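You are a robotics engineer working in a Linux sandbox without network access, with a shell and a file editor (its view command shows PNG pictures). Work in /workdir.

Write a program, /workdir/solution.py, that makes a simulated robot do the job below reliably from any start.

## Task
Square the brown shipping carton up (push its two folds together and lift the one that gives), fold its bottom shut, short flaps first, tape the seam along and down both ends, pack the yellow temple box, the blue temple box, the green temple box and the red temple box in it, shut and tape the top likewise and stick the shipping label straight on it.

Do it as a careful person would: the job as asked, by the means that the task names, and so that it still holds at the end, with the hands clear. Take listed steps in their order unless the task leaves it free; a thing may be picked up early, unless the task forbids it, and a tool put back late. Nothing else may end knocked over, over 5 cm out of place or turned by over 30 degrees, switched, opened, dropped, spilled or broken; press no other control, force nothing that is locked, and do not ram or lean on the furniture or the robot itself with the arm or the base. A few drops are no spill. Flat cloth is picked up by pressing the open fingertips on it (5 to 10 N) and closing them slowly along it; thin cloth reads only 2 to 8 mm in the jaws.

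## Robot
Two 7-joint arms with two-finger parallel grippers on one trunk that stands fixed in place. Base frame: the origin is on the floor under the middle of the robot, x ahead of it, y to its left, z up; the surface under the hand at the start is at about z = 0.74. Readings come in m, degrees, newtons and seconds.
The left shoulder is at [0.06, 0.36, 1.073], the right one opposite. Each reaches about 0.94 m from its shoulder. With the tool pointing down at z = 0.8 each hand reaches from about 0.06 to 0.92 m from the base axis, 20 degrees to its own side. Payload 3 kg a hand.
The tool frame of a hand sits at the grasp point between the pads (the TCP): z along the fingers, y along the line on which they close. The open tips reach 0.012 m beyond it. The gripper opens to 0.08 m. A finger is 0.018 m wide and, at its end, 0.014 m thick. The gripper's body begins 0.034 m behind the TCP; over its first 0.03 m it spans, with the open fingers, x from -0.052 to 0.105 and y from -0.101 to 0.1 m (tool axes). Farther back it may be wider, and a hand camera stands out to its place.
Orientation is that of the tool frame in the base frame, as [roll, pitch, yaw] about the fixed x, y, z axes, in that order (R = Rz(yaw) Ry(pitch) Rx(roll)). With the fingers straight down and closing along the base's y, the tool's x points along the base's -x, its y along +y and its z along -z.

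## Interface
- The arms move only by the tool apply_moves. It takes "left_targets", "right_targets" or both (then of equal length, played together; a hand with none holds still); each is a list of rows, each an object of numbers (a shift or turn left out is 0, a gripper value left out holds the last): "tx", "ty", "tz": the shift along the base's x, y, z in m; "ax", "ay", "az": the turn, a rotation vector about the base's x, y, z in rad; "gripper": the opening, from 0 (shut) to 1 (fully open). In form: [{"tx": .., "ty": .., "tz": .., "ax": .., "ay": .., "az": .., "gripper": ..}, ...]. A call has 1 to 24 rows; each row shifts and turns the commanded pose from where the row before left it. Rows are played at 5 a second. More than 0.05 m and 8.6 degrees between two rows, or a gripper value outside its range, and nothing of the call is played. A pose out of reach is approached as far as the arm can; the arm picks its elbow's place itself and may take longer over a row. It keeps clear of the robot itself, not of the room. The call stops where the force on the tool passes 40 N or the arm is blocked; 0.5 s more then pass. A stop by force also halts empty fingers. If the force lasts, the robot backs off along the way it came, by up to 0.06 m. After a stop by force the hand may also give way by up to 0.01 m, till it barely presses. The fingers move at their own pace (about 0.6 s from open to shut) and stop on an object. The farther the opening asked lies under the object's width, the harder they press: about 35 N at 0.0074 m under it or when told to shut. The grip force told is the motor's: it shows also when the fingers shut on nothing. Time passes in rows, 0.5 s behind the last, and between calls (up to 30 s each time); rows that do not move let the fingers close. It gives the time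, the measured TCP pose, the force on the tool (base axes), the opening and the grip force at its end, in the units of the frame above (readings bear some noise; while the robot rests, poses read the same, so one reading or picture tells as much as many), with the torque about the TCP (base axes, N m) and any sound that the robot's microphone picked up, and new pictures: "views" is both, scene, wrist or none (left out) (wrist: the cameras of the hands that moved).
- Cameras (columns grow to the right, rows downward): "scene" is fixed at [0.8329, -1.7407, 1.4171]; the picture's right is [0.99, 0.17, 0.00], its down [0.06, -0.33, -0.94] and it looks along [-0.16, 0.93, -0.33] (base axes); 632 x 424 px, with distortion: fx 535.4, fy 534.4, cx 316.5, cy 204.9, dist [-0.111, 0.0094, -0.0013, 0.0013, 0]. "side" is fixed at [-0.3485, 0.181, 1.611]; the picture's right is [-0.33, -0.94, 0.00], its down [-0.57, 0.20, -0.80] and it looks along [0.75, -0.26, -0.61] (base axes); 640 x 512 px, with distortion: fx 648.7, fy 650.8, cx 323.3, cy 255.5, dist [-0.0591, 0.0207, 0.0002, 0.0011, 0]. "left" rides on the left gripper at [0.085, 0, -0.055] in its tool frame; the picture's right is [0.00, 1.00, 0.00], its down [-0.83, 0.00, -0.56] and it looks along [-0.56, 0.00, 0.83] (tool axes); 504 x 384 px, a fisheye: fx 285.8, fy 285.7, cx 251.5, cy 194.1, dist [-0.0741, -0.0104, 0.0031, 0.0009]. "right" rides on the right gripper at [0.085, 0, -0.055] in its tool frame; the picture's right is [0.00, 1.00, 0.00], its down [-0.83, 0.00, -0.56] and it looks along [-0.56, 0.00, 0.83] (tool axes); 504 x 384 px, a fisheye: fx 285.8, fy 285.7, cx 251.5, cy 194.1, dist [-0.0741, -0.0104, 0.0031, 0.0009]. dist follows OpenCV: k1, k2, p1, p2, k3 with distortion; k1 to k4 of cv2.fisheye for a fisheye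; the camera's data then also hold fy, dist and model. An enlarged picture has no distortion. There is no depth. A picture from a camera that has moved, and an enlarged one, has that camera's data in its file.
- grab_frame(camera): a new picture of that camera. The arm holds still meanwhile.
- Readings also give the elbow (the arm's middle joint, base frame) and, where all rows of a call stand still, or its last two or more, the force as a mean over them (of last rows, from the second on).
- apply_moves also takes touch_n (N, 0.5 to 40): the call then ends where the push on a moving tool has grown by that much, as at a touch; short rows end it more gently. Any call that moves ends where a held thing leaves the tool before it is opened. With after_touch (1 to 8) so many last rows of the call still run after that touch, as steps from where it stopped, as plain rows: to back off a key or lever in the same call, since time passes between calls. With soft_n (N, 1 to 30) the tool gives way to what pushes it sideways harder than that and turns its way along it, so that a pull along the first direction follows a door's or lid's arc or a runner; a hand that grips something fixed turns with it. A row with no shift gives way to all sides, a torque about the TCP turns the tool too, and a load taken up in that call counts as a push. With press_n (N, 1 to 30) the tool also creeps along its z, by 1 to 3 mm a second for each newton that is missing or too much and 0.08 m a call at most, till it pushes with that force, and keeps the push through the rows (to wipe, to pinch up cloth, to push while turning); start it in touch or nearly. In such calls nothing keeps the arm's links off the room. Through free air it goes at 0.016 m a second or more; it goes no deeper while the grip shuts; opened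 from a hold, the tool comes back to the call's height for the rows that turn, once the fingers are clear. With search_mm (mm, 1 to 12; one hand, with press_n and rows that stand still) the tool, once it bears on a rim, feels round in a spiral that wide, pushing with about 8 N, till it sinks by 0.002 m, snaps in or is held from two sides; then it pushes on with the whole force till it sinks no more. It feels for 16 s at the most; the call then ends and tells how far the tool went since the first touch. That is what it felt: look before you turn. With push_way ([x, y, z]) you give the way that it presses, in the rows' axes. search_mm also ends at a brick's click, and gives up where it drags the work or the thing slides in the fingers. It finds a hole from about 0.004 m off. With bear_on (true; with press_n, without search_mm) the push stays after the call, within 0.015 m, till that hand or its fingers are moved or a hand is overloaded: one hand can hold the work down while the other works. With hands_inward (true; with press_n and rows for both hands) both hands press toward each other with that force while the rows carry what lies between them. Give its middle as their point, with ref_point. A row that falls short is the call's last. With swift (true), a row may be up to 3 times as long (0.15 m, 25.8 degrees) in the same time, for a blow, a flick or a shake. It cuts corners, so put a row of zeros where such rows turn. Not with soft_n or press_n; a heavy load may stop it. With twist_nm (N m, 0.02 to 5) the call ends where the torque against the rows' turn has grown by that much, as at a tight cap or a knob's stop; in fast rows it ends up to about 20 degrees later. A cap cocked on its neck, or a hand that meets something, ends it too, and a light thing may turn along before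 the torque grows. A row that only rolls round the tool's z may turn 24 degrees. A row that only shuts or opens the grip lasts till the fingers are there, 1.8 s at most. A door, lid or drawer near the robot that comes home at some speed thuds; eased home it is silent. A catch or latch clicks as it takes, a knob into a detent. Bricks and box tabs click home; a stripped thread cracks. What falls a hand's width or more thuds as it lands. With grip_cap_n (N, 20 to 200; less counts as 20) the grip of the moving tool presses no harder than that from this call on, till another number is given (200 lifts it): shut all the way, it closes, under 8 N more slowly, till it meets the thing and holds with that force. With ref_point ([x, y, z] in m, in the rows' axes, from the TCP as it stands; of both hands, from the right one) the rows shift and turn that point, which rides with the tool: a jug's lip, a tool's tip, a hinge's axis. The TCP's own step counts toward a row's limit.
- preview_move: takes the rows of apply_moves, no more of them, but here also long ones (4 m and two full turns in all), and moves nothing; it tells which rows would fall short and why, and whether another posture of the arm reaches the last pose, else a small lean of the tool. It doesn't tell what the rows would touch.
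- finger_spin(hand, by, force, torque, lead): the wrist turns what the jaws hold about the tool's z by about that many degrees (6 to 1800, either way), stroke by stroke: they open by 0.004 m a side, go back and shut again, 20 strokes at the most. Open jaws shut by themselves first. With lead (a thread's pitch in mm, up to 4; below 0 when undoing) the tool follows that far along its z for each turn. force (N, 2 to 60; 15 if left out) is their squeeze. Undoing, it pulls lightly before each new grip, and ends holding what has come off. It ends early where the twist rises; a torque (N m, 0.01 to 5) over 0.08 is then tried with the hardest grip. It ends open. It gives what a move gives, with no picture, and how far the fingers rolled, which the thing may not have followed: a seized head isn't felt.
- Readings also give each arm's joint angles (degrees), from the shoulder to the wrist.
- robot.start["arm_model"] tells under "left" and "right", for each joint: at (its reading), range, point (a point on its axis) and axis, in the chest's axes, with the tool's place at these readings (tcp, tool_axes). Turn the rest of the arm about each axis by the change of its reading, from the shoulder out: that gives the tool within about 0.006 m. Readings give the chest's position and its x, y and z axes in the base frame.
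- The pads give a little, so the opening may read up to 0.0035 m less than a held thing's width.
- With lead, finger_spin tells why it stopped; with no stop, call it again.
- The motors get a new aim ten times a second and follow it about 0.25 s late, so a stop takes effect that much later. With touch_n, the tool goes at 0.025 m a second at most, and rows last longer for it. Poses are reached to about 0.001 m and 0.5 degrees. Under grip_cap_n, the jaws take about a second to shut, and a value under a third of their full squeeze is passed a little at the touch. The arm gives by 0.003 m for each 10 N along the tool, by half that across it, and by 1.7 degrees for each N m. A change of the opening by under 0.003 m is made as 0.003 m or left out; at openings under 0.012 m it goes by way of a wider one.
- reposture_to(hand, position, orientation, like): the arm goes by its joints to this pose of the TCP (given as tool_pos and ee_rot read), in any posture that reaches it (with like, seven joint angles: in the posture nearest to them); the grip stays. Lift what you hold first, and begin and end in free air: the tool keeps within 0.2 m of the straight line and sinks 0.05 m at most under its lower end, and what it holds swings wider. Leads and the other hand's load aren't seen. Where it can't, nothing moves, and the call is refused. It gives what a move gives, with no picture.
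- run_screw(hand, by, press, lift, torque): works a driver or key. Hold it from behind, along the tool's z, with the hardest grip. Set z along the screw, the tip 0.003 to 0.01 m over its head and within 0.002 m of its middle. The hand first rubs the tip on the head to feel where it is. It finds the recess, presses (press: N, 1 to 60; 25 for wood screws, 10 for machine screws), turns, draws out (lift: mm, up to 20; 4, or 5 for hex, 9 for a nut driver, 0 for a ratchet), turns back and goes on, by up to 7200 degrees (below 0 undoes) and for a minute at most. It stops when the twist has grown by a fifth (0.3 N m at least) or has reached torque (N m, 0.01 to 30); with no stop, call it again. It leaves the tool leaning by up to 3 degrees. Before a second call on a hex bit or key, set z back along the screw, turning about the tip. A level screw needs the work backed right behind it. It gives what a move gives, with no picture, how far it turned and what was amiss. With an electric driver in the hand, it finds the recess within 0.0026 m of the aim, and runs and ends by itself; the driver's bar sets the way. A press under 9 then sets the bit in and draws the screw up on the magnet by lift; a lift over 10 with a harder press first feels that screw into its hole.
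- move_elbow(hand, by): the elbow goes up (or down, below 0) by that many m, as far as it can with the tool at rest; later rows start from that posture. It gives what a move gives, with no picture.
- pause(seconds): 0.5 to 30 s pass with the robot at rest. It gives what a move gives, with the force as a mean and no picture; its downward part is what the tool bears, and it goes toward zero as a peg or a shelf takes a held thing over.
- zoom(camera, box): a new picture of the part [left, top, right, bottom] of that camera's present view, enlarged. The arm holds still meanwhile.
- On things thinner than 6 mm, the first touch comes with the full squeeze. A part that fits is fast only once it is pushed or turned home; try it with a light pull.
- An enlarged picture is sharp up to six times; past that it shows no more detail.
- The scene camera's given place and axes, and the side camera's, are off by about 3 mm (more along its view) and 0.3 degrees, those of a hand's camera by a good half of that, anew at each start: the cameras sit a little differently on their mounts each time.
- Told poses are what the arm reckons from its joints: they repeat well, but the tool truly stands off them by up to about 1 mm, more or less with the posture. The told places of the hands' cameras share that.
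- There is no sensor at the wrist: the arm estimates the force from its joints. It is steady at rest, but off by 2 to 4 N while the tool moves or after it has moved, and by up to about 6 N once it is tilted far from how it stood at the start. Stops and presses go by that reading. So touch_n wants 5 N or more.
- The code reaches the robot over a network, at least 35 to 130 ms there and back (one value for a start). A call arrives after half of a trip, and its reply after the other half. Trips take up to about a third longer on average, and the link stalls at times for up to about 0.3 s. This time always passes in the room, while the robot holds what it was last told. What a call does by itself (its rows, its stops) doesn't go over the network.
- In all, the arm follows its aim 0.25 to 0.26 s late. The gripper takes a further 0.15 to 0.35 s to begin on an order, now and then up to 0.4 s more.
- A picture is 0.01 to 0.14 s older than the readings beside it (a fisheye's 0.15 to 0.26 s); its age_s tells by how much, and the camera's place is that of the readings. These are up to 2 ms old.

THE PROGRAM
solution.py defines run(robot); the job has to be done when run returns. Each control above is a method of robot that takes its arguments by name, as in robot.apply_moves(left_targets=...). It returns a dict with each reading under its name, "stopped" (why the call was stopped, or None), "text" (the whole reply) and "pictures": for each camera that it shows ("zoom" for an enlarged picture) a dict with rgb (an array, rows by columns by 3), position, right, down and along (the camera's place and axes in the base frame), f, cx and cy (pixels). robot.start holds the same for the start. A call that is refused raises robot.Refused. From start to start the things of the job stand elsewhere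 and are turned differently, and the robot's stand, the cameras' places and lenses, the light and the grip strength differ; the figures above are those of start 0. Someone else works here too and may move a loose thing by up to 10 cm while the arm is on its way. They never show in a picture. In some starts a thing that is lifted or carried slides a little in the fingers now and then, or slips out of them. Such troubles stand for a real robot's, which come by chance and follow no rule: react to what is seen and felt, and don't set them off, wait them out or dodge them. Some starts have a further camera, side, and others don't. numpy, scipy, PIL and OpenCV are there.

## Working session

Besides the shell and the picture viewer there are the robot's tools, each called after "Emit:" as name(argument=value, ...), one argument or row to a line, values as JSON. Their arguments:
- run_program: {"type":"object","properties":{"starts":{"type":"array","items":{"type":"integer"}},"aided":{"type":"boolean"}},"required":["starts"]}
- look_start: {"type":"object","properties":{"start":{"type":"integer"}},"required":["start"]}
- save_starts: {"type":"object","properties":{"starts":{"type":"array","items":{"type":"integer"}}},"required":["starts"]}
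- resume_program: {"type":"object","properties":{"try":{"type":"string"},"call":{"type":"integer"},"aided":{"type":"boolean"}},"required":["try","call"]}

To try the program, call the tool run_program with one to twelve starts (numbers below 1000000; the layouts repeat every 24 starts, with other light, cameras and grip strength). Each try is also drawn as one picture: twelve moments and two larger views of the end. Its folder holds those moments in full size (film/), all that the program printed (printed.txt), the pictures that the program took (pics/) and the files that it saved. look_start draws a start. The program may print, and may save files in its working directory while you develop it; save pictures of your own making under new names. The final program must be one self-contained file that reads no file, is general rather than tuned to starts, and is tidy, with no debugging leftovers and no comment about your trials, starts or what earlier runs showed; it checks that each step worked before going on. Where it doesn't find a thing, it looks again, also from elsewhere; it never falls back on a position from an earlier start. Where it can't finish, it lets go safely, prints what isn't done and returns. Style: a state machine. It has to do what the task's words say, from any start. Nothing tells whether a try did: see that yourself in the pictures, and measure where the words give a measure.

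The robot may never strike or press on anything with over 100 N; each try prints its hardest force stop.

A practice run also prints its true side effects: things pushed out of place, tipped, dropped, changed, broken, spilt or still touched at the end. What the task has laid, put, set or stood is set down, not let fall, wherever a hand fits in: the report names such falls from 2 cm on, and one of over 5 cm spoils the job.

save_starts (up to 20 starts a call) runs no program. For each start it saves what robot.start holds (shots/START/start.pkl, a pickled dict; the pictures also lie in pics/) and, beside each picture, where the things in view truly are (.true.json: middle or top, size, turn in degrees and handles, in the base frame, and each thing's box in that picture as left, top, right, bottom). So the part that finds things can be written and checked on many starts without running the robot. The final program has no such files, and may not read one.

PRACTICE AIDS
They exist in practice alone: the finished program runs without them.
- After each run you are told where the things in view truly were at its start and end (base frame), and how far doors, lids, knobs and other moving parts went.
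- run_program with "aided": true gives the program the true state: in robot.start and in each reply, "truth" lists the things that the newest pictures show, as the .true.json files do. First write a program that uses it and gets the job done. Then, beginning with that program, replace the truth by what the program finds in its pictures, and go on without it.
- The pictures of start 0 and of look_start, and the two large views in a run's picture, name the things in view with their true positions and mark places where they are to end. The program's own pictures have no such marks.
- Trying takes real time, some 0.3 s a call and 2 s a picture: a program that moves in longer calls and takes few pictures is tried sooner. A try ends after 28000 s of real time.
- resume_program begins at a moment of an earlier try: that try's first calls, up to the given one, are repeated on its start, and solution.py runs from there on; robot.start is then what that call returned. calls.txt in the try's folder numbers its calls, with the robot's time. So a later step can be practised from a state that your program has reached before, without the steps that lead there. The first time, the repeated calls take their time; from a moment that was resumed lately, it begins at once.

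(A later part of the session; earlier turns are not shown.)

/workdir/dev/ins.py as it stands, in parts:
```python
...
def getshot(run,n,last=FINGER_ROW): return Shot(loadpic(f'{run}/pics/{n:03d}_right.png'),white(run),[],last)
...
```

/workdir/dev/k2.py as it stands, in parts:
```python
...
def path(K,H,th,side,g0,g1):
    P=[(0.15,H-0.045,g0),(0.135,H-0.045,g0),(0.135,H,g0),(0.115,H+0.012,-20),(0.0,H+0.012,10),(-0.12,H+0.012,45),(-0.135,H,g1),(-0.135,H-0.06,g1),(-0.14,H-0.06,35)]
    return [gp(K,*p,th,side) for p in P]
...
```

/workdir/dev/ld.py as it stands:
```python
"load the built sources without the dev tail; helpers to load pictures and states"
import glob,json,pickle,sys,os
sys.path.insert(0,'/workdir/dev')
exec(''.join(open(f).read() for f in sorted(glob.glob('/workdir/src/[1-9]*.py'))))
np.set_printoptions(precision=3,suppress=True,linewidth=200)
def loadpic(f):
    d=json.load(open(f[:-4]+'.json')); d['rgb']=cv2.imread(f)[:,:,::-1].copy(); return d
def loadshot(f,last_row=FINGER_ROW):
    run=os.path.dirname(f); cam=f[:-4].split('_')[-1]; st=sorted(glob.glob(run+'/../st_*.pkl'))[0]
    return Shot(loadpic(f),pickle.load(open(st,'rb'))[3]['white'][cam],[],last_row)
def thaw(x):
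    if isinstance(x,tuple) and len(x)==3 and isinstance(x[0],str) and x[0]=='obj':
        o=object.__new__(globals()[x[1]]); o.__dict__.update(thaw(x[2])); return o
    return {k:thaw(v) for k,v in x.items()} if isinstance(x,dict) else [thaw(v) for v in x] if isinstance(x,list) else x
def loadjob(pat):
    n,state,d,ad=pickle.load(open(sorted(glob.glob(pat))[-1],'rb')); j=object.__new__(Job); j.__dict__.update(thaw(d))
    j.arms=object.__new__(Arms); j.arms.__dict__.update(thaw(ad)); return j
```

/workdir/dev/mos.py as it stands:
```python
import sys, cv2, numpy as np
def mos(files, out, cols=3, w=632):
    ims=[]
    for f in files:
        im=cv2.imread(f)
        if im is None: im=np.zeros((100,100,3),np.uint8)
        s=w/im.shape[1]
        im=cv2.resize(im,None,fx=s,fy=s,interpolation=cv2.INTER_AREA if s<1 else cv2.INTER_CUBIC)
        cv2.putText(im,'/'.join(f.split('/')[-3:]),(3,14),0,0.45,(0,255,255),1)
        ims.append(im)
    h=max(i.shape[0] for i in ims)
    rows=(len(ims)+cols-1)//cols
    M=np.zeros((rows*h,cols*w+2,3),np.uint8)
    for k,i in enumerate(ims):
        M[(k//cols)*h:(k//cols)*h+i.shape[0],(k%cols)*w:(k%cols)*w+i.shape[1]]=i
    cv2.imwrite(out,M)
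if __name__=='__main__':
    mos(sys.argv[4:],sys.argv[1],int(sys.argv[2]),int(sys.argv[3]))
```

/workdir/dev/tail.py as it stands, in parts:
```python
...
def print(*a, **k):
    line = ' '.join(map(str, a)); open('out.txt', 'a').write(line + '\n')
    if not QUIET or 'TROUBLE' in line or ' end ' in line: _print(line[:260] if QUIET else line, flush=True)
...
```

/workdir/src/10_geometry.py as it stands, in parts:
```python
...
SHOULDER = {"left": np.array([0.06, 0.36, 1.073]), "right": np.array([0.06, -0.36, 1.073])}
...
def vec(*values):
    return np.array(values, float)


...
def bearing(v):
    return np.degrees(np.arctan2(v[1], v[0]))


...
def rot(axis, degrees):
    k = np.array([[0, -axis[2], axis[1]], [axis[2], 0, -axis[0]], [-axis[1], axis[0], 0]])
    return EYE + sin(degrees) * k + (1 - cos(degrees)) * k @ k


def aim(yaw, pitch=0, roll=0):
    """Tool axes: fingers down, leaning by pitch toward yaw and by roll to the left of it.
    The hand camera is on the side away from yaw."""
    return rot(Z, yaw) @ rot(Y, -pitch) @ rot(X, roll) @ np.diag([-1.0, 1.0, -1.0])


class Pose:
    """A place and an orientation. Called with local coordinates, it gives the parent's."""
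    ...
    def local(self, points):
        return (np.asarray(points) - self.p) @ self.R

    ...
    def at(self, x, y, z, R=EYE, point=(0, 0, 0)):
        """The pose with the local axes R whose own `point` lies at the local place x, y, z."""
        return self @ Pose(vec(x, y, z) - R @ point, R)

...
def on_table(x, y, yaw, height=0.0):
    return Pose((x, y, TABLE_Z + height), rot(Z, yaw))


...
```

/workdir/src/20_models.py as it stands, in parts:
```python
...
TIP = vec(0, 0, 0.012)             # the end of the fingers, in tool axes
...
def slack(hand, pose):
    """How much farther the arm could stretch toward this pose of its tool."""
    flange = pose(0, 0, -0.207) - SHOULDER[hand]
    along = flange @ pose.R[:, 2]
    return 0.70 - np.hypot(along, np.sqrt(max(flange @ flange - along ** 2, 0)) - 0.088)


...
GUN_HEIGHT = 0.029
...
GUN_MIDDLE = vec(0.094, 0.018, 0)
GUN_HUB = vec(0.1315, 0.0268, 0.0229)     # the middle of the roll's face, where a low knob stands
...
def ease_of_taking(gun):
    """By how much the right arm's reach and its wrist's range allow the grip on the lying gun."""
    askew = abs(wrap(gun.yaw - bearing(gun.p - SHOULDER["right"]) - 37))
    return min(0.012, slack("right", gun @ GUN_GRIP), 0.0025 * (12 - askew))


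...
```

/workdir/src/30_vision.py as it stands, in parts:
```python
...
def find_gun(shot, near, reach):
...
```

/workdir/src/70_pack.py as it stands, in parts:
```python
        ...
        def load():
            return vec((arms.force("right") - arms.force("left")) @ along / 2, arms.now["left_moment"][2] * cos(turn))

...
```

```bash
cd /workdir; cat src/50_job.py
```

```text
# ---------------------------------------------------------------- the job

STEPS = ("square the carton", "fold its bottom", "tape its bottom", "pack the boxes", "fold its top", "tape its top",
         "put the tape gun back", "stick the label on straight")
PARKED = {"left": Pose((0.30, 0.26, 1.14), aim(-45)), "right": Pose((0.50, -0.50, 1.12), aim(20))}
PARKED_POSTURE = {"left": (23, -57, 0, 155, 0, 82, -22), "right": (-17, -17, 0, 130, 0, 67, -38)}
OVERVIEW = {"left": Pose((0.39, 0.03, 1.10), aim(-45)), "right": Pose((0.62, -0.36, 1.19), aim(45, -5))}
NEAR, RIGHT, FAR, LEFT = range(4)
UNBENT = (0.3, 0.3, 0.3, 0.3)                   # how far flaps that were never folded may lean
SHUT = (1, 0, 1, 0)                             # and how far those that are held or taped shut
TAKING_GUN = (10, 66, -35, 65, 75, 48, 95)      # a posture of the right arm


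def ramp(x, start, end):
    return float(np.clip((x - start) / (end - start), 0, 1))


def require(condition, complaint):
    if not condition:
        raise Trouble(complaint)


class Job:
    """Each state is a method that does one step, checks it and names the next state."""

    def __init__(self, robot):
        self.arms, self.to_do = Arms(robot), list(STEPS)
        self.table = self.flat = self.carton = self.label = self.gun = None
        self.gun_home = self.gun_place = None
        self.shear, self.boxes, self.held, self.slot, self.roomy = 2, {}, None, 0.0, True
        self.grip, self.since_rip, self.taped, self.strips, self.searches = None, [], False, 0, 0
        self.bite = self.idle = self.depth = 0.0
        self.rim_press, self.gap, self.skew = 0.0025, 0.0, 0.0
        self.clamped = self.label_held = False

    def done(self, step):
        self.to_do = [other for other in self.to_do if other != step]

    def park(self, *hands):
        """Bring hands that are in free air to rest beside the work, with the elbows up."""
        for hand in hands:
            self.arms.reposture(hand, PARKED[hand], PARKED_POSTURE[hand])

    # ---- looking

    def obstacles(self, but=None):
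        """The loose things on the table, the feeder and the stand of the packing leaflet."""
        stand = self.table.at(self.table.local(SHOULDER["left"])[0] + 0.66, 0.338, 0, rot(X, -16))
        return ([block for colour, block in self.boxes.items() if colour != but]
                + feeder_blocks(self.label) + gun_blocks(self.gun) + [Block(stand, (0, 0, 0), (0.55, 0.1, 0.37))])

    def survey(self):
        """Find the flat carton, the table's edge, the tape gun, the label and the boxes."""
        arms, boxes = self.arms, {}
        flat = table = gun = label = None
        for dx, dy in ((0, 0), (0.06, -0.06), (-0.06, -0.04), (0.0, 0.08)):
            arms.fly(right=OVERVIEW["right"].moved((dx, dy, 0)), left=OVERVIEW["left"].moved((dx, dy / 2, 0)), rest=1)
            right, left = arms.shot("right"), arms.shot("left")
            flat = flat or find_flat_carton(right, right.pose.p)
            if flat is None:
                continue
            table = table or find_table(right, flat)
            gun = gun or find_gun(right, flat(0.42, 0, 0), 0.35)
            for shot in (left, right):
                label = label or find_label(shot, flat(-0.25, 0.2, 0), 0.3, FEEDER_TOP, flat.yaw + 90)
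                for colour in PACKING_ORDER:
                    boxes[colour] = boxes.get(colour) or find_box(shot, colour, flat.at(-0.2, 0, 0), 0.38, postures=[BOX])
            if table and gun and label and all(boxes.values()):
                self.flat, self.table, self.label, self.boxes = flat, table, label, boxes
                self.gun = self.gun_home = gun
                return "open_tube"
        raise Trouble("not all the things of the job can be seen")

    def review_boxes(self):
        """Someone may have moved a box meanwhile; the left hand looks at them again."""
        self.arms.fly(left=OVERVIEW["left"], rest=1)
        shot = self.arms.shot("left")
        self.boxes = {colour: find_box(shot, colour, block.pose, 0.18, postures=[BOX]) or block
                      for colour, block in self.boxes.items()}

    def take_viewpoints(self, middle):
        """Both hands look at a point: the right one from the front, the left one from the left."""
        yaw = self.table.yaw
        self.arms.fly(right=looking_at(middle, 0.42, aim(yaw + 80, 5)),
                      left=looking_at(middle, 0.46, aim(yaw, 25)), rest=1)
        return [self.arms.shot(hand) for hand in SHOULDER]

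    def see_lying(self, shots, spread=0.012):
        sights = carton_sights(shots, self.flat(0.08, 0, 0.03), 0.29)
        found, score = fit(sights, lambda q: corners_of(lying_carton(on_table(*q[:3]), abs(q[3]))),
                           (*self.flat.p[:2], self.flat.yaw, self.shear), (spread, spread, 3, 2 + self.shear / 3))
        require(score > 0.5, "the lying carton is not where it was")
        self.flat, self.shear = on_table(*found[:3]), abs(found[3]) if abs(found[3]) > 4.5 else 2

    def see_carton(self, shots=None, spread=0.012, shear=1.0, flaps=(3, 3, 3, 3), doubt=False):
        """Measure the standing carton, starting from what is expected of it. In doubt, its long
        flaps may stand quite otherwise."""
        old = self.carton
        shots = shots or self.take_viewpoints(old.pose(0, 0, old.crease - 0.02))

        def carton(q):
            return Carton(on_table(*q[:3]), old.upright, q[3], q[4:])

        sights = carton_sights(shots, old.pose(0, 0, old.waist + 0.02), 0.25 + spread)
        for flap in (NEAR, FAR) * doubt:
            old.flaps[flap] = max((0, 10, 20, 30, 40, 50, 90), key=lambda angle: cover(
                sights, corners_of(old.folded(flap, angle).boards())) - 4 * abs(angle - old.flaps[flap]))
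        for widen in (1, 3):
            found, score = fit(sights, lambda q: corners_of(carton(q).boards()),
                               (*old.pose.p[:2], old.pose.yaw, old.shear, *old.flaps),
                               (spread * widen, spread * widen, 3 * widen, shear, *flaps),
                               pull=vec(0, 0, 0, 40, 40, 40, 40, 40))
            if score > 0.5:
                self.carton = carton(found)
                return self.carton
        raise Trouble("the standing carton is not where it was")

    # ---- erecting the carton

    def squeeze_poses(self, y, shear, give=0.0):
        """Both hands at the folds of the lying carton while it is opened to a shear. Late in the
        stroke the left fold is lifted too, so that the rising wall clears the left hand."""
        late = ramp(shear, 35, 70)
        tilt = 9.5 * late
        left = self.flat.at(LONG * (0.5 - cos(tilt)) - 0.001, y, LONG * sin(tilt) + 0.005,
                            aim(0, 28 * late), TOE - Z * 0.004)
        right = self.flat.at(LONG / 2 + SHORT * cos(shear - tilt) + BOARD * sin(shear) + give, y,
                             BOARD + SHORT * sin(shear - tilt),
                             aim(0, 16 - 14 * late, 6 - 6 * late), HEEL - Z * 0.0055)
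        return left, right

    def open_tube(self):
        """Push the two folds together and lift the one that gives."""
        arms, skin, others = self.arms, hand_skin(0), self.obstacles()

        def room(y):
            poses = [pose.moved(self.flat.R[:, 0] * shift) for shear in (2, 50, 84)
                     for pose, shift in zip(self.squeeze_poses(y, shear), (-0.005, 0.008))]
            return min(min(clearance(pose(skin), others) for pose in poses), 0.012) - 0.05 * abs(y + 0.01)

        for _ in range(3):
            planned, y = self.flat, max(np.arange(-0.035, 0.036, 0.005), key=room)
            left, right = self.squeeze_poses(y, self.shear)
            along = self.flat.R[:, 0]
            arms.fly(left=left.moved(Z * 0.13), right=right.moved(Z * 0.13), jaws={"left": 0, "right": 0}, rest=1)
            self.see_lying([arms.shot(hand) for hand in SHOULDER])
            if np.linalg.norm(self.flat.p - planned.p) < 0.01:
                break
        left, right = self.squeeze_poses(y, self.shear)
        low = 0.012 + 0.03 * sin(self.shear)      # coming from over the carton, the left fingers clear their place
        arms.move(left=[left.moved(Z * z + along * x) for x, z in ((0.023, 0.05), (0.023, low), (-0.007, low))],
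                  right=[right.moved(Z * z + along * 0.007) for z in (0.05, 0.012)], step=0.015)
        arms.move(left=[left.moved(-along * 0.005), left], right=right.moved(along * 0.007), step=0.002)
        free = arms.force("right") - arms.force("left")
        for give in np.arange(-0.003, -0.02, -0.002):
            arms.move(right=right.moved(along * give), step=0.002)
            if (arms.force("right") - arms.force("left") - free) @ along > 18:
                break
        stroke = [self.squeeze_poses(y, s, give + 0.005 * ramp(s, 20, 50))
                  for s in (5, 10, 20, 35, 45, 55, 65, 75, 84, 70, 55, 45)]
        left, right = map(list, zip(*stroke))
        left.append(left[-1].moved(Z * 0.01 - along * 0.008))
        right += [self.squeeze_poses(y, s, give + more)[1] for s, more in ((35, 0.016), (28, 0.032))]
        arms.move(left=left[:9], right=right[:9], step=0.009, turn=3)
        arms.move(left=left[9:], right=right[9:], step=0.012, turn=4)
        arms.fly(left=left[-1].moved(Z * 0.16 - along * 0.01), right=right[-1].moved(Z * 0.14 + along * 0.02))
        self.shear = 32
        self.see_lying(self.take_viewpoints(self.flat(0.075, 0, 0.04)))
        require(self.shear > 17, "the carton did not stay open")
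        return "stand_up"

    def stand_up(self):
        """Pinch the upper bottom flap and swing the carton onto its top flaps."""
        arms, flat = self.arms, self.flat
        x, height = SHORT / 2 * cos(self.shear) + 0.015, 1.5 * BOARD + SHORT * sin(self.shear)
        half = WALL / 2 + FLAP
        length = 2 * half - 0.011
        middle_y = np.clip(flat.local(self.table(self.table.local(flat(x, 0, 0))[0], 0.15, 0))[1], -0.09, 0.06)

        def holding(y, z, pitch):
            return flat.at(x, y, z, aim(0, 0, 90 - pitch))

        pitch = next(p for p in range(28, 50, 2) if height + 0.035 * sin(p) - 0.101 * cos(p) > 0.008 or p == 48)
        pinch = holding(half - length, height, pitch)
        back = -flat.R[:, 1]
        arms.fly(right=flat.at(x, -0.2, 0.26, aim(0, 0, 20)), jaws={"right": 0.036})
        arms.reposture("right", pinch.moved(back * 0.06 + Z * 0.07), (-50, 25, 35, 134, 95, 36, -60))
        arms.move(right=[pinch.moved(back * 0.045 + Z * 0.012), pinch], step=0.015)
        shear = self.shear + 9      # lifted, the tube opens further
        foot, height = middle_y - SHORT / 2 * sin(shear), 1.5 * BOARD + SHORT * sin(shear)
        places = [Carton(flat.at(x - 0.015 - shift, middle_y, 0), False, shear + 8) for shift in np.arange(0, 0.1, 0.02)]
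        places[1:] = [place for place in places[1:]
                      if min(clearance(board.skin(), self.obstacles()) for board in place.boards()) > 0.025]
        carton = next((place for place in places if slack("left", flap_grips(place.pose, place.shear)[0]) > 0.015), places[-1])
        swing = [holding(half + (foot - half) * ramp(t, pitch, 90) - length * cos(t) + height * sin(t),
                         length * sin(t) + height * cos(t) + 0.028 * ramp(t, pitch, 70), max(pitch, t))
                 .moved((carton.pose.p - places[0].pose.p) * ramp(t, 55, 90))
                 for t in (4, 14, 24, pitch - 4, 52, 62, 75, 90)]
        arms.grip(right=0.015)      # shut at once, the slanting jaws would crease the flap
        for pose in swing[:4]:
            with contextlib.suppress(Trouble):      # the robot halts where the flap comes loose between the jaws
                arms.move(right=pose, step=0.012)
        arms.grip(right=0)
        require(arms.holds_board("right"), "the flap is not in the jaws")
        arms.move(right=swing[4:], step=0.025, turn=5)
        arms.move(right=swing[-1].moved(-Z * 0.032), step=0.002, touch_n=6)
        arms.grip(right=0.036)
        arms.fly(right=swing[-1].moved(Z * 0.05))
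        self.carton = carton
        self.see_carton(shear=6)
        return "square"

    def work_poses(self):
        """Places for folding and taping, the best for both hands' reach first."""
        start = self.table.local(SHOULDER["left"])[0] + 0.81
        return [self.table.at(start + shift, 0.133, 0, rot(Z, -15)) for shift in np.arange(0, 0.12, 0.01)]

    def work_pose(self):
        outline = Block(Pose(), (-LONG / 2, -SHORT / 2, 0), (LONG / 2, SHORT / 2, 0.03)).skin()
        poses = self.work_poses()
        return next((pose for pose in poses if clearance(pose(outline), self.obstacles()) > 0.018), poses[-1])

    def misplaced(self):
        off = self.work_pose().inverse() @ self.carton.pose
        return np.linalg.norm(off.p) > 0.02 or abs(off.yaw) > 7

    def square(self):
        """Take both short flaps and bend the carton past square, so that it springs back to it."""
        self.review_boxes()
        arms, carton, goal = self.arms, self.carton, self.work_pose()
        offset = next(e for e in np.arange(0, 0.06, 0.01)
                      if slack("left", flap_grips(carton.pose, carton.shear, 0.045, e)[0]) > 0.012 or e > 0.045)
        aloft = self.work_poses()[0].at(-offset, 0.01, 0)

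        def holding_between(a, b, share, shear):
            pose = on_table(*(a.p + share * (b.p - a.p))[:2], a.yaw + share * wrap(b.yaw - a.yaw))
            return flap_grips(pose, shear, 0.045, offset)

        left, right = flap_grips(carton.pose, carton.shear, 0, offset)
        over, high = left.moved(Z * 0.05 - left.R[:, 2] * 0.03), right.moved(Z * 0.12 + self.table.R[:, 0] * 0.03)
        arms.reposture("right", high, (-60, 45, 77, 98, -49, 66, 15))      # the elbow makes way for the left wrist
        arms.fly(left=[Pose(over.p + Z * 0.05 - self.table.R[:, 0] * 0.15, aim(self.table.yaw - 80)), over],
                 right=[high, right.moved(Z * 0.06)], jaws={"left": 0.034, "right": 0.034})
        arms.move(left=[left.moved(Z * 0.03), left], right=[right.moved(Z * 0.03), right], step=0.015)
        arms.grip(left=0, right=0)
        require(all(map(arms.holds_board, SHOULDER)), "a short flap is not in the jaws")
        path = [holding_between(carton.pose, aloft, ramp(s, carton.shear, 90), s)
                for s in np.linspace(carton.shear, 137, 12)]
        path += [holding_between(aloft, goal, ramp(s, 115, 88), s) for s in (125, 110, 98, 88)]
        path += [flap_grips(goal, 88, z, offset) for z in (0.008, 0)]
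        left, right = map(list, zip(*path))
        arms.move(left=left, right=right, step=0.015, turn=5)
        arms.grip(left=0.034, right=0.034)
        arms.fly(left=left[-1].moved(Z * 0.06), right=right[-1].moved(Z * 0.06))
        arms.fly(left=Pose(left[-1].p + Z * 0.12 - self.table.R[:, 0] * 0.12, aim(self.table.yaw - 60)),
                 right=right[-1].moved(Z * 0.18))
        self.carton = Carton(goal, False, 88)
        require(self.see_carton(shear=4).shear > 80, "the carton is not square")
        self.done("square the carton")
        return "fold_short_flaps"

    # ---- folding

    def fold_short_flaps(self):
        """Lead each short flap in by its rim, so far that it stays nearly shut."""
        arms = self.arms
        self.park("left", "right")
        if self.misplaced():
            return "bring_back"
        for side, flap in ((1, RIGHT), (-1, LEFT)):
            carton = self.carton
            if carton.flaps[flap] > 62:
                continue

            def pressing(angle):
                reach, out = (FLAP - 0.002, 0.008) if angle <= 90 else (0.059, -FINGER)
                return carton.pose.at(side * (LONG / 2 + 0.0015 - reach * sin(angle) + out), y,
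                                      carton.crease - INSET + reach * cos(angle) + 0.002 * sin(angle), aim(90, -12), TIP)

            first = carton.flaps[flap]
            y = 0.017 + FLAP / 2 * (sin(carton.flaps[NEAR]) - sin(carton.flaps[FAR]))      # between the long flaps
            arms.fly(left=PARKED["left"], right=pressing(first).moved(Z * (0.12 - FLAP * cos(first))),
                     jaws={"right": 0}, rest=1)
            arms.move(right=[pressing(first).moved(Z * 0.008), pressing(first)], step=0.006)
            arms.move(right=[pressing(a) for a in (8, 16, 24, 35, 45) if a > first] or pressing(first), step=0.009)
            require(not arms.move(right=[pressing(a) for a in (55, 65, 78, 90) if a > first], step=0.005, touch_n=13),
                    "the hand does not pass between the long flaps")
            arms.move(right=[pressing(a) for a in (100, 110, 120, 130, 134 if carton.upright else 138)], step=0.005, touch_n=12)
            arms.move(right=arms.target["right"].moved(Z * 0.07), step=0.015)
            arms.fly(right=pressing(90).moved(Z * 0.14))
            carton.flaps[flap] = 72
            self.see_carton(flaps=[10 if i == flap else 3 for i in range(4)])
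            require(self.carton.flaps[flap] > 62, "a short flap did not stay down")
        return "fold_long_flaps"

    def fold_long_flaps(self):
        """Hold the short flaps down, fold the long ones over them and keep the seam shut."""
        arms, carton = self.arms, self.carton
        at, crease, hinge = carton.pose.at, carton.crease, SHORT / 2 + BOARD / 2

        def pushing_far(angle):
            return at(-0.102, hinge - 0.058 * sin(angle) + 0.002 * cos(angle) + FINGER,
                      crease + 0.058 * cos(angle) + 0.002 * sin(angle), aim(0, 55), HEEL)

        def pressing_near(angle):
            reach = FLAP - self.rim_press
            return at(0.04, reach * sin(angle) - hinge - 0.004, crease + reach * cos(angle) + 0.002 * sin(angle), aim(90), TIP)

        lean, hold = min(carton.flaps[FAR], 0) - 12, at(0, -0.04, crease - 0.005, aim(90, 8), TIP)
        arms.fly(right=hold.moved(Z * 0.125), left=at(-0.26, 0.06, crease + 0.15, aim(0, 45)),
                 jaws={"right": STROKE, "left": 0}, rest=1)
        arms.move(right=hold.moved(Z * 0.04), step=0.02)
        arms.move(right=hold, step=0.008)
        arms.move(left=[pushing_far(lean).moved(carton.pose.R @ vec(-0.068, 0, 0.022)), pushing_far(lean)], step=0.025)
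        arms.move(left=[pushing_far(a) for a in (0, 10, 20, 30, 45, 60, 75, 90)]
                  + [at(-0.102, 0.0425, crease - 0.0025, aim(0, 55), HEEL)], step=0.008)
        require(arms.force("left")[2] < 20, "the far flap does not go down")
        arms.fly(right=hold.moved(Z * 0.125), step=0.03)
        arms.move(right=[pressing_near(0).moved(Z * 0.035), pressing_near(0).moved(Z * 0.008)],
                  jaws={"right": 0}, step=0.015, rest=2)
        arms.move(right=[pressing_near(a) for a in (0, 8, 16, 24, 35, 45, 55, 65, 78, 90)]
                  + [at(0.04, 0, crease - 0.001, aim(90), TIP)], step=0.007)
        arms.move(left=[at(-0.102, 0.04, crease + 0.028, aim(0, 55), HEEL), self.holding_seam(0.03)],
                  jaws={"left": 0.048}, step=0.015, rest=2)
        arms.move(left=self.holding_seam(-0.008), step=0.007)
        arms.move(right=at(0.04, 0, crease + 0.06, aim(90)))
        carton.flaps[:], self.taped, self.strips = 90, False, 0
        if not self.looks_shut():
            self.rim_press = min(self.rim_press + 0.001, 0.005)
            raise Trouble("a long flap is not down")
        self.done("fold its top" if carton.upright else "fold its bottom")
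        return "find_gun_home"

    def looks_shut(self):
        """Measure the carton with the right hand alone, while the left one holds its seam."""
        pose = self.carton.pose
        self.arms.fly(right=looking_at(pose(0.04, 0, self.carton.crease), 0.3, aim(pose.yaw + 90, 20)), rest=1)
        with contextlib.suppress(Trouble):
            return min(self.see_carton([self.arms.shot("right")], spread=0.006, flaps=SHUT, doubt=True).flaps) > 78
        return False

    def holding_seam(self, height):
        """The left hand's open fingers on both long flaps, at their left end."""
        return self.carton.pose.at(-0.1, 0, self.carton.crease + height, aim(0, 50), HEEL)

    def holds_seam(self):
        return np.linalg.norm(self.arms.pose("left").p - self.holding_seam(0).p) < 0.02
```

```bash
cd /workdir; cat > /tmp/a1.py <<'E'
import sys; sys.path.insert(0,'/workdir/dev')
from ins import *
run='runs/092_start180'
T=Pose((0,0,.74),rot(Z,-45))
for n in (179,204,280):
    s=getshot(run,n); g=find_gun(s,vec(0.85,-0.55,0.77),0.4)
    if g: print(n,g.p,g.yaw,'hub',g(GUN_HUB),'T',T.local(g(GUN_HUB)),T.local(g.p),'r',np.linalg.norm((g(GUN_HUB)-SHOULDER['right'])[:2]))
for yaw in (0,):
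  for pitch in (0,10,20,30,40,50,60,70,80):
    for z in (0.745,0.77,0.795):
        r=0.7
        while slack('right',Pose().at(*(SHOULDER['right']*(1,1,0)+X*r+Z*z),aim(0,pitch),TIP))>0.003: r+=0.002
        print(pitch,z,round(r,3),end=' | ')
    print()
E
python3 /tmp/a1.py; cat dev/lay.py | head -30; python3 dev/mos.py /tmp/m.png 3 500 runs/092_start180/pics/280_right.png runs/092_start180/film/11_511s.png runs/092_start180/film/09_326s.png
```

```text
204 [ 1.038 -0.515  0.769] 114.50677532252729 hub [ 0.959 -0.406  0.792] T [0.965 0.391 0.052] [1.098 0.37  0.029] r 0.8999781997845236
280 [ 1.04  -0.517  0.769] 114.56491359258648 hub [ 0.961 -0.409  0.792] T [0.968 0.391 0.052] [1.101 0.37  0.029] r 0.9023447332657702
0 0.745 0.778 | 0 0.77 0.78 | 0 0.795 0.784 | 
10 0.745 0.81 | 10 0.77 0.816 | 10 0.795 0.818 | 
20 0.745 0.838 | 20 0.77 0.844 | 20 0.795 0.848 | 
30 0.745 0.86 | 30 0.77 0.866 | 30 0.795 0.872 | 
40 0.745 0.872 | 40 0.77 0.88 | 40 0.795 0.886 | 
50 0.745 0.874 | 50 0.77 0.884 | 50 0.795 0.892 | 
60 0.745 0.866 | 60 0.77 0.878 | 60 0.795 0.888 | 
70 0.745 0.852 | 70 0.77 0.86 | 70 0.795 0.872 | 
80 0.745 0.868 | 80 0.77 0.876 | 80 0.795 0.882 | 
exec(open("/workdir/dev/plan.py").read())
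LAY=pickle.load(open('/workdir/dev/lay.pkl','rb'))
def layout(s):
    tr=truth(s); L={}
    L['boxes']={c:box_block(on_table(*tr[c+' temple box']['centre'][:2],tr[c+' temple box']['yaw'])) for c in PACKING_ORDER if c+' temple box' in tr}
    t=tr.get('shipping label'); L['label']=on_table(*t['centre'][:2],t['yaw']+90,FEEDER_TOP) if t else None
    L['flat']=on_table(*LAY[s][0]) if s in LAY and LAY[s][0] else None; L['gun']=on_table(*LAY[s][1],GUN_HEIGHT) if LAY[s][1] else None
    L['tr']=tr; return L
```

View /tmp/m.png

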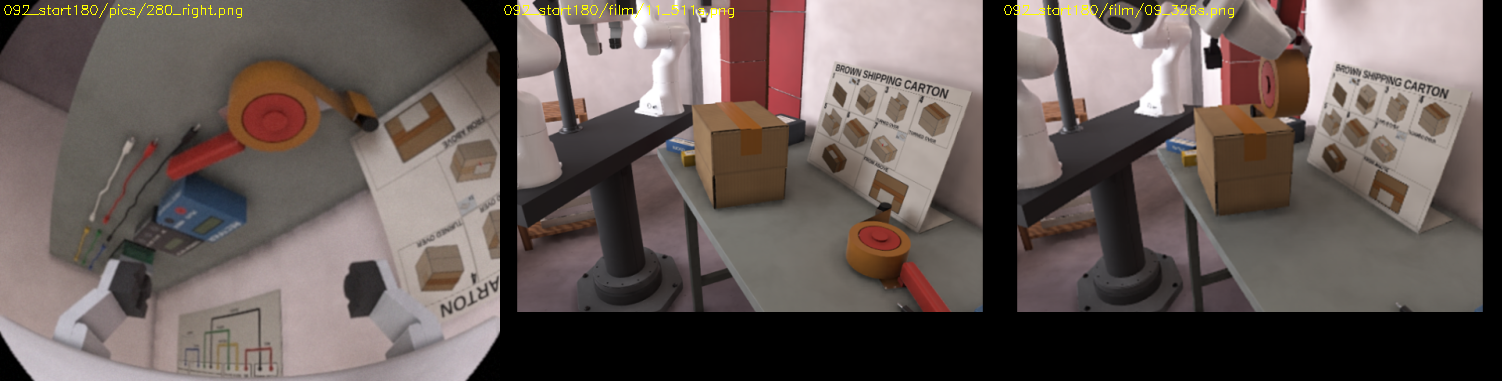

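```bash
cd /workdir; cat dev/kin.py; ls shots | head -30 | tr '\n' ' '; cat > /tmp/a2.py <<'E'
import sys; sys.path.insert(0,'/workdir/dev')
from ins import *
LAY=pickle.load(open('/workdir/dev/lay.pkl','rb'))
T=Pose((0,0,.74),rot(Z,-45))
for s in sorted(LAY):
    if LAY[s][1] is None: continue
    g=on_table(*LAY[s][1],GUN_HEIGHT); r=lambda p: np.linalg.norm((p-SHOULDER['right'])[:2])
    print(s,g.p[:2],round(g.yaw),'rel',round(g.yaw-bearing(g.p-SHOULDER['right'])),'rear',round(r(g(-0.06,0.011,0)),3),'hub',round(r(g(GUN_HUB)),3),'T',T.local(g.p)[:2], 'ease',round(ease_of_taking(g),3))
E
python3 /tmp/a2.py; grep -h "stretched" runs/*/log.txt | head -5 | cut -c1-300; python3 - <<'E'
import pickle
d=pickle.load(open('/workdir/shots/6/start.pkl','rb')); 
for j in d['arm_model']['right']['joints'] if isinstance(d['arm_model']['right'],dict) and 'joints' in d['arm_model']['right'] else [d['arm_model']['right']]: print(j)
E
```

```text
from lib0 import *
LO=A(-164,-99,-164,6,-164,-33,-209); HI=A(164,99,164,174,164,179,119)
SH={'right':A(0.06,-0.36,1.073),'left':A(0.06,0.36,1.073)}
MIR=np.diag([1.,-1,1])
def Rzs(a):
    c,s=np.cos(a),np.sin(a); o,l=np.zeros_like(a),np.ones_like(a)
    return np.stack([c,-s,o,s,c,o,o,o,l],-1).reshape(a.shape+(3,3))
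def Rys(a):
    c,s=np.cos(a),np.sin(a); o,l=np.zeros_like(a),np.ones_like(a)
    return np.stack([c,o,s,o,l,o,-s,o,c],-1).reshape(a.shape+(3,3))
def chain(h,q):
    "points: shoulder, upper, elbow, fore, wrist, o7, tcp; R"
    q=np.radians(np.atleast_2d(A(q))); R=Rzs(q[:,0])@Rys(q[:,1]); P=[np.zeros((len(q),3))]
    P.append(R@A(0,0,.316)); R=R@Rzs(q[:,2]); P.append(P[-1]+R@A(.0825,0,0)); R=R@Rys(q[:,3])
    P.append(P[-1]+R@A(-.0825,0,0.08)); P.append(P[-1]+R@A(0,0,.304)); R=R@Rzs(q[:,4])@Rys(q[:,5])
    P.append(P[-1]+R@A(-.088,0,0)); R=R@Rzs(q[:,6]); P.append(P[-1]+R@A(0,0,.207))
    P=np.stack(P,1)
    if h=='left': P=P@MIR; R=MIR@R@MIR
    return P+SH[h],R
def iks(h,p,R,n=330,flip=False):
    "all postures (degrees) within the joint ranges"
    d=A(p)-SH[h]
    if h=='left': d=MIR@d; R=MIR@R@MIR
    q7=np.radians(np.linspace(LO[6],HI[6],n)); R6=R@Rzs(-q7)
    W=d-0.207*R[:,2]+0.088*R6[:,:,0]
    a,b=np.hypot(.0825,.316),np.hypot(.0825,.384)
    c=((W**2).sum(1)-a*a-b*b)/(2*a*b); ok=np.abs(c)<1
    q4=np.arccos(np.clip(c,-1,1))+np.arctan2(.0825,.316)+np.arctan2(.0825,.384)
    w4=Rys(-q4)@A(.0825,0,.316)+A(-.0825,0,.384)
    e=np.einsum('nji,nj->ni',R6,W); r=np.hypot(e[:,0],e[:,2]); ok&=np.abs(w4[:,2])<r
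    out=[]
    for s in(1,-1):
        q6=-np.arctan2(e[:,0],e[:,2])+s*np.arccos(np.clip(w4[:,2]/r,-1,1))
        q5=np.arctan2(-e[:,1]*np.sign(w4[:,0]),(e[:,0]*np.cos(q6)+e[:,2]*np.sin(q6))*np.sign(w4[:,0]))
        R3=R6@Rys(-q6)@Rzs(-q5)@Rys(-q4)
        q2=np.arccos(np.clip(R3[:,2,2],-1,1)); q1=np.arctan2(R3[:,1,2],R3[:,0,2]); q3=np.arctan2(R3[:,2,1],-R3[:,2,0])
        for f in(0,1):
            Q=np.column_stack([q1+f*np.pi,q2*(1-2*f),q3+f*np.pi,q4,q5,q6,q7])
            Q[:,:6]=(Q[:,:6]+np.pi)%(2*np.pi)-np.pi
            Q=np.degrees(Q[ok]); out.append(Q[((Q>LO)&(Q<HI)).all(1)])
    return np.vstack(out)
def margin(Q):
    m=np.minimum(Q-LO,HI-Q); m[...,3]=np.minimum(m[...,3],Q[...,3]-45); return m.min(-1)
def dense(W,step=0.03,ang=6):
    out=[W[0]]
    for (p,R),(q,S) in zip(W[:-1],W[1:]):
        rv=Rot.from_matrix(S@R.T).as_rotvec(); k=int(max(1,np.ceil(np.linalg.norm(q-p)/step),np.ceil(np.degrees(np.linalg.norm(rv))/ang)))
        out+=[(p+(q-p)*i/k,Rot.from_rotvec(rv*i/k).as_matrix()@R) for i in range(1,k+1)]
    return out
def best_path(h,W,jump=18,q0=None,score=None):
    "max-min joint margin along a path"
    D=dense(W); back=[]; QS=[]
    for k,(p,R) in enumerate(D):
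        Q=iks(h,p,R); Q=Q[np.abs(Q[:,0])<110]
        if k==0 and q0 is not None and len(Q): Q=Q[[np.abs(Q-q0).sum(1).argmin()]]
        if not len(Q): return -1,f'unreachable {k}/{len(D)}'
        m=margin(Q) if score is None else score(Q,k/len(D))
        if k==0: v=m; c=np.zeros(len(Q))
        else:
            d=np.abs(Q[:,None]-QS[-1][None]).max(2)
            t=np.where(d<jump,np.minimum(v[None],m[:,None]),-99); cc=c[None]+d**2*1e-4
            i=(t-cc).argmax(1); r=np.arange(len(Q)); v=t[r,i]; c=cc[r,i]; back.append(i)
            if v.max()<-90: return -1,f'broken {k}/{len(D)}'
        QS.append(Q)
    i=(v-c).argmax(); m=v[i]; P=[QS[-1][i]]
    for k in range(len(D)-2,-1,-1): i=back[k][i]; P.append(QS[k][i])
    return m,A(P[::-1])
def track(h,W,q0):
    "nearest-posture tracking, like a local controller"
    q=A(q0); P=[]
    for p,R in dense(W,0.015,3):
        Q=iks(h,p,R,n=660)
        if not len(Q): return -1,A(P)
        d=((Q-q)**2).sum(1); i=d.argmin()
        if P and d[i]>35**2: return -2,A(P)
        q=Q[i]; P.append(q)
    return margin(A(P)).min(),A(P)
def fq(q): return '['+' '.join(f'{x:.0f}' for x in q)+']'
def wrist_axes(h,q):
    "wrist centre, forearm direction, joint-6 axis (as in the unmirrored right arm)"
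    P=chain(h,q)[0][0]; q=np.radians(np.atleast_2d(A(q))); R=(Rzs(q[:,0])@Rys(q[:,1])@Rzs(q[:,2])@Rys(q[:,3])@Rzs(q[:,4]))[0]
    if h=='left': R=MIR@R@MIR
    return P[4],R[:,2],R[:,1]
0 1 10 11 12 13 14 15 16 17 18 19 2 20 21 22 23 3 4 5 6 7 8 9 0 [ 0.9   -0.579] 67 rel 82 rear 0.851 hub 0.87 T [1.046 0.227] ease -0.083
1 [ 0.871 -0.641] 54 rel 73 rear 0.832 hub 0.882 T [1.069 0.163] ease -0.067
2 [ 0.905 -0.537] 54 rel 66 rear 0.83 hub 0.901 T [1.02 0.26] ease -0.067
3 [ 0.933 -0.544] 71 rel 83 rear 0.876 hub 0.893 T [1.045 0.275] ease -0.108
4 [ 0.873 -0.57 ] 55 rel 70 rear 0.81 hub 0.871 T [1.02  0.214] ease -0.051
5 [ 0.907 -0.537] 54 rel 66 rear 0.832 hub 0.904 T [1.021 0.262] ease -0.069
6 [ 1.157 -0.515] 155 rel 163 rear 1.162 hub 0.974 T [1.182 0.454] ease -0.386
7 [ 0.984 -0.545] 91 rel 102 rear 0.946 hub 0.897 T [1.081 0.311] ease -0.175
8 [ 0.915 -0.609] 56 rel 72 rear 0.863 hub 0.914 T [1.077 0.216] ease -0.098
9 [ 0.863 -0.566] 54 rel 68 rear 0.798 hub 0.863 T [1.011 0.21 ] ease -0.048
10 [ 0.91  -0.537] 54 rel 66 rear 0.836 hub 0.906 T [1.023 0.264] ease -0.072
11 [ 0.902 -0.538] 54 rel 66 rear 0.828 hub 0.899 T [1.019 0.257] ease -0.065
12 [ 0.909 -0.535] 54 rel 66 rear 0.834 hub 0.906 T [1.021 0.265] ease -0.07
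16 [ 1.082 -0.445] 154 rel 159 rear 1.078 hub 0.893 T [1.08 0.45] ease -0.302
17 [ 0.91  -0.542] 56 rel 68 rear 0.838 hub 0.903 T [1.026 0.261] ease -0.074
18 [ 0.964 -0.548] 79 rel 91 rear 0.916 hub 0.903 T [1.069 0.294] ease -0.146
19 [ 1.089 -0.448] 154 rel 159 rear 1.085 hub 0.9 T [1.087 0.453] ease -0.309
20 [ 0.903 -0.606] 55 rel 71 rear 0.85 hub 0.906 T [1.068 0.21 ] ease -0.085
21 [ 0.907 -0.535] 55 rel 66 rear 0.832 hub 0.903 T [1.02  0.263] ease -0.068
22 [ 0.921 -0.544] 60 rel 72 rear 0.854 hub 0.906 T [1.036 0.267] ease -0.088
77 apply_moves t=173.1 r[917 -604 812] F[0 -3 3] w80.1 q[-26 88 28 27 -0 35 -46]   right hand out of reach, approached as far as the arm can: row 4 (row 4: the arm is stretched; short by 0.015 m and 0.0 degrees) | Kb90 Kt5 Fb90 Lb90 Lw88 Rb90  cart[1 -0] -0.4
78 apply_moves t=173.8 r[917 -604 813] F[0 -2 3] w80.1 q[-26 88 28 27 -0 35 -46]   right hand out of reach, approached as far as the arm can: row 1 (row 1: the arm is stretched; short by 0.015 m and 0.0 degrees) | Kb90 Kt5 Fb90 Lb90 Lw88 Rb90  cart[1 -0] -0.4
85 apply_moves t=190.4 r[918 -601 812] F[0 -1 1] w80.1 q[-22 87 15 26 16 35 -50]   right hand out of reach, approached as far as the arm can: row 4 (row 4: the arm is stretched; short by 0.013 m and 0.0 degrees) | Kb90 Kt4 Fb90 Lb90 Lw88 Rb90  cart[-0 -0] -0.6
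86 apply_moves t=191.2 r[918 -603 812] F[-1 -2 0] w80.1 q[-22 86 16 28 15 34 -50]   right hand out of reach, approached as far as the arm can: row 1 (row 1: the arm is stretched; short by 0.014 m and 0.0 degrees) | Kb90 Kt4 Fb90 Lb90 Lw88 Rb90  cart[-0 -0] -0.6
93 apply_moves t=205.6 r[917 -603 811] F[0 -2 1] w80.1 q[-22 87 14 27 17 35 -50]   right hand out of reach, approached as far as the arm can: row 4 (row 4: the arm is stretched; short by 0.012 m and 0.0 degrees) | Kb90 Kt4 Fb90 Lb90 Lw88 Rb90  cart[-0 1] -0.3
{'at': [4.22, -28.84, 4.61, 145.9, 2.46, 62.95, 7.11], 'range': [[-164.0, 164.0], [-99.0, 99.0], [-164.0, 164.0], [6.0, 174.0], [-164.0, 164.0], [-33.0, 179.0], [-209.0, 119.0]], 'point': [[0.06, -0.36, 0.0], [0.06, -0.36, 0.0], [-0.092, -0.3712, 0.2768], [-0.0207, -0.3593, 0.3165], [0.3553, -0.3087, 0.2148], [0.3553, -0.3087, 0.2148], [0.4425, -0.2979, 0.1077]], 'axis': [[0.0, 0.0, 1.0], [-0.0736, 0.9973, 0.0], [-0.4811, -0.0355, 0.8759], [-0.1435, 0.9889, -0.0387], [0.8832, 0.1103, -0.4558], [-0.1242, 0.9923, -0.0005], [-0.001, -0.0006, -1.0]], 'slides': [False, False, False, False, False, False, False], 'tcp': [0.4424, -0.2979, 0.0077], 'tool_axes': [[-1.0, -0.0004, 0.001], [-0.0004, 1.0, -0.0006], [-0.001, -0.0006, -1.0]]}
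```

```bash
cd /workdir; cat > /tmp/a2.py <<'E'
import sys; sys.path.insert(0,'/workdir/dev')
from ins import *
T=Pose((0,0,.74),rot(Z,-45)); r=lambda p: np.linalg.norm((p-SHOULDER['right'])[:2])
for s in range(24):
    t=None
    for f in glob.glob(f'shots/{s}/pics/*.true.json'):
        d=json.load(open(f)); d=d['things'] if isinstance(d,dict) and 'things' in d else d
        for x in d:
            if x['name']=='red tape gun': t=x
    if not t: print(s,'none'); continue
    h=np.array(t['handles'][0]); c=np.array(t['centre'])
    g=on_table(*h[:2],bearing(c-h)-bearing(GUN_MIDDLE),GUN_HEIGHT)
    print(s,g.p[:2],round(g.yaw),t['yaw'],'rel',round(g.yaw-bearing(g.p-SHOULDER['right'])),'rear',round(r(g(-0.06,0.011,0)),3),'hub',round(r(g(GUN_HUB)),3),'T',T.local(g.p)[:2], 'ease',round(ease_of_taking(g),3))
E
python3 /tmp/a2.py; ls -d runs/*start6 runs/*start30 runs/*start54 2>/dev/null; grep -n "gun\|TROUBLE" runs/075_start6/out.txt | head -20
```

```text
0 none
1 none
2 none
3 none
4 none
5 none
6 none
7 none
8 none
9 none
10 none
11 none
12 none
13 none
14 none
15 none
16 none
17 none
18 none
19 none
20 none
21 none
22 none
23 none
runs/049_start6
runs/075_start6
14:73 find_gun_home t=165 real=215
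15:  75 gun y54 moved[5 -0 0] slack-152 s0.78 
16:75 take_gun t=169 real=221
17:77 TROUBLE take_gun a pose is out of reach ['take_gun:1045', 'swing_gun:1024']
20:79 look_again_for_gun t=178 real=231
22:  83 gun y54 moved[0 2 0] slack-151 s0.72 
23:83 take_gun t=186 real=244
24:85 TROUBLE take_gun a pose is out of reach ['take_gun:1045', 'swing_gun:1024']
27:87 look_again_for_gun t=195 real=255
29:  91 gun y54 moved[-2 0 0] slack-149 s0.68 
30:91 take_gun t=201 real=267
31:93 TROUBLE take_gun a pose is out of reach ['take_gun:1045', 'swing_gun:1024']
34:95 look_again_for_gun t=210 real=278
36:  99 gun y54 moved[-1 0 0] slack-150 s0.70 
37:99 take_gun t=216 real=288
38:101 TROUBLE take_gun a pose is out of reach ['take_gun:1045', 'swing_gun:1024']
41:103 look_again_for_gun t=225 real=298
43:  107 gun y54 moved[0 1 0] slack-150 s0.66 
44:107 take_gun t=231 real=308
45:109 TROUBLE take_gun a pose is out of reach ['take_gun:1045', 'swing_gun:1024']
```

Emit:
look_start(
  start=6,
)

```text
t: 0.0
left_tool_pos: [0.4821, 0.0583, 1.0345]
left_ee_rot: [-180.0, 0.1, -180.0]
left_ft_force: [0.0, 0.0, 0.0]
left_moment: [0.0, 0.0, 0.0]
left_width: 0.0801
left_gripper_force: 0.0
left_joint angles: [30.2, -2.7, 5.3, 127.4, 0.2, 55.2, 35.4]
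left_elbow: [0.1139, 0.32, 1.3921]
right_tool_pos: [0.4425, -0.2979, 1.0808]
right_ee_rot: [180.0, -0.1, -180.0]
right_ft_force: [0.0, 0.0, 0.0]
right_moment: [0.0, 0.0, 0.0]
right_width: 0.0801
right_gripper_force: 0.0
right_joint angles: [4.2, -28.8, 4.6, 145.9, 2.5, 62.9, 7.1]
right_elbow: [-0.021, -0.3591, 1.3891]
chest position: [0.0001, -0.0001, 1.0731]
chest axes: [[1.0, -0.0002, 0.0], [0.0002, 1.0, 0.0], [0.0, 0.0, 1.0]]
pictures: runs/093_start6/pics/000_scene.png, runs/093_start6/pics/000_right.png, runs/093_start6/pics/000_left.png, runs/093_start6/pics/000_side.png
```

```bash
cd /workdir; cat > /tmp/a2.py <<'E'
import sys; sys.path.insert(0,'/workdir/dev')
from ins import *
T=Pose((0,0,.74),rot(Z,-45)); r=lambda p: np.linalg.norm((p-SHOULDER['right'])[:2])
seen={}
for f in sorted(glob.glob('runs/0[7-9]*/st_*_open_tube.pkl')):
    s=int(f.split('start')[1].split('/')[0])%24
    if s in seen: continue
    j=loadjob(f); seen[s]=j
for s,j in sorted(seen.items()):
    g=j.gun
    print(s,g.p[:2],round(g.yaw),'rel',round(g.yaw-bearing(g.p-SHOULDER['right'])),'rear',round(r(g(-0.06,0.011,0)),3),'hub',round(r(g(GUN_HUB)),3),'T',T.local(g.p)[:2], 'edge',round(T.local(j.table.p)[1],3),'ease',round(ease_of_taking(g),3))
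E
python3 /tmp/a2.py; ls runs/075_start6/pics | head -60 | tr '\n' ' '; python3 dev/mos.py /tmp/m.png 2 750 runs/093_start6/pics/000_scene.png $(ls runs/075_start6/pics/*_right.png | sed -n 14p)
```

```text
0 [ 0.871 -0.568] 54 rel 69 rear 0.806 hub 0.87 T [1.017 0.214] edge 0.1 ease -0.049
1 [ 0.871 -0.643] 54 rel 74 rear 0.833 hub 0.88 T [1.07  0.161] edge 0.048 ease -0.068
2 [ 0.908 -0.539] 55 rel 67 rear 0.834 hub 0.903 T [1.023 0.261] edge 0.147 ease -0.07
3 [ 0.902 -0.536] 54 rel 66 rear 0.827 hub 0.899 T [1.017 0.258] edge 0.15 ease -0.064
4 [ 0.87 -0.57] 54 rel 69 rear 0.807 hub 0.87 T [1.018 0.212] edge 0.102 ease -0.049
5 [ 0.908 -0.537] 54 rel 66 rear 0.834 hub 0.906 T [1.022 0.263] edge 0.146 ease -0.07
6 [ 0.971 -0.603] 55 rel 69 rear 0.913 hub 0.973 T [1.113 0.26 ] edge 0.146 ease -0.148
7 [ 0.906 -0.534] 54 rel 66 rear 0.831 hub 0.902 T [1.018 0.263] edge 0.151 ease -0.067
8 [ 0.91  -0.609] 54 rel 71 rear 0.857 hub 0.914 T [1.074 0.213] edge 0.102 ease -0.092
9 [ 0.865 -0.57 ] 55 rel 69 rear 0.802 hub 0.864 T [1.015 0.209] edge 0.099 ease -0.051
10 [ 0.912 -0.536] 55 rel 66 rear 0.837 hub 0.908 T [1.024 0.266] edge 0.15 ease -0.073
11 [ 0.903 -0.538] 54 rel 66 rear 0.828 hub 0.9 T [1.019 0.258] edge 0.145 ease -0.065
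12 [ 0.904 -0.536] 54 rel 66 rear 0.829 hub 0.9 T [1.018 0.26 ] edge 0.148 ease -0.065
13 [ 0.835 -0.607] 54 rel 72 rear 0.787 hub 0.839 T [1.02  0.162] edge 0.05 ease -0.058
15 [ 0.908 -0.532] 54 rel 65 rear 0.832 hub 0.906 T [1.019 0.266] edge 0.151 ease -0.069
16 [ 0.905 -0.534] 54 rel 66 rear 0.829 hub 0.901 T [1.017 0.262] edge 0.149 ease -0.066
17 [ 0.903 -0.532] 55 rel 66 rear 0.827 hub 0.899 T [1.014 0.263] edge 0.149 ease -0.064
18 [ 0.908 -0.538] 54 rel 66 rear 0.834 hub 0.905 T [1.023 0.262] edge 0.147 ease -0.07
19 [ 0.909 -0.537] 55 rel 66 rear 0.835 hub 0.906 T [1.023 0.263] edge 0.149 ease -0.071
20 [ 0.906 -0.61 ] 55 rel 71 rear 0.854 hub 0.91 T [1.072 0.209] edge 0.098 ease -0.089
21 [ 0.909 -0.535] 54 rel 66 rear 0.834 hub 0.907 T [1.022 0.264] edge 0.153 ease -0.071
22 [ 0.903 -0.538] 54 rel 66 rear 0.829 hub 0.9 T [1.019 0.258] edge 0.14 ease -0.065
23 [ 0.872 -0.571] 55 rel 69 rear 0.809 hub 0.871 T [1.02  0.213] edge 0.098 ease -0.05
000_left.json 000_left.png 000_right.json 000_right.png 000_scene.json 000_scene.png 000_side.json 000_side.png 002_right.json 002_right.png 003_left.json 003_left.png 006_left.json 006_left.png 007_right.json 007_right.png 021_left.json 021_left.png 022_right.json 022_right.png 037_left.json 037_left.png 038_right.json 038_right.png 052_left.json 052_left.png 053_right.json 053_right.png 064_left.json 064_left.png 065_right.json 065_right.png 076_left.json 076_left.png 077_right.json 077_right.png 094_right.json 094_right.png 097_right.json 097_right.png 104_right.json 104_right.png 106_right.json 106_right.png 113_right.json 113_right.png 116_right.json 116_right.png 123_right.json 123_right.png 125_right.json 125_right.png 132_right.json 132_right.png 134_right.json 134_right.png 
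```

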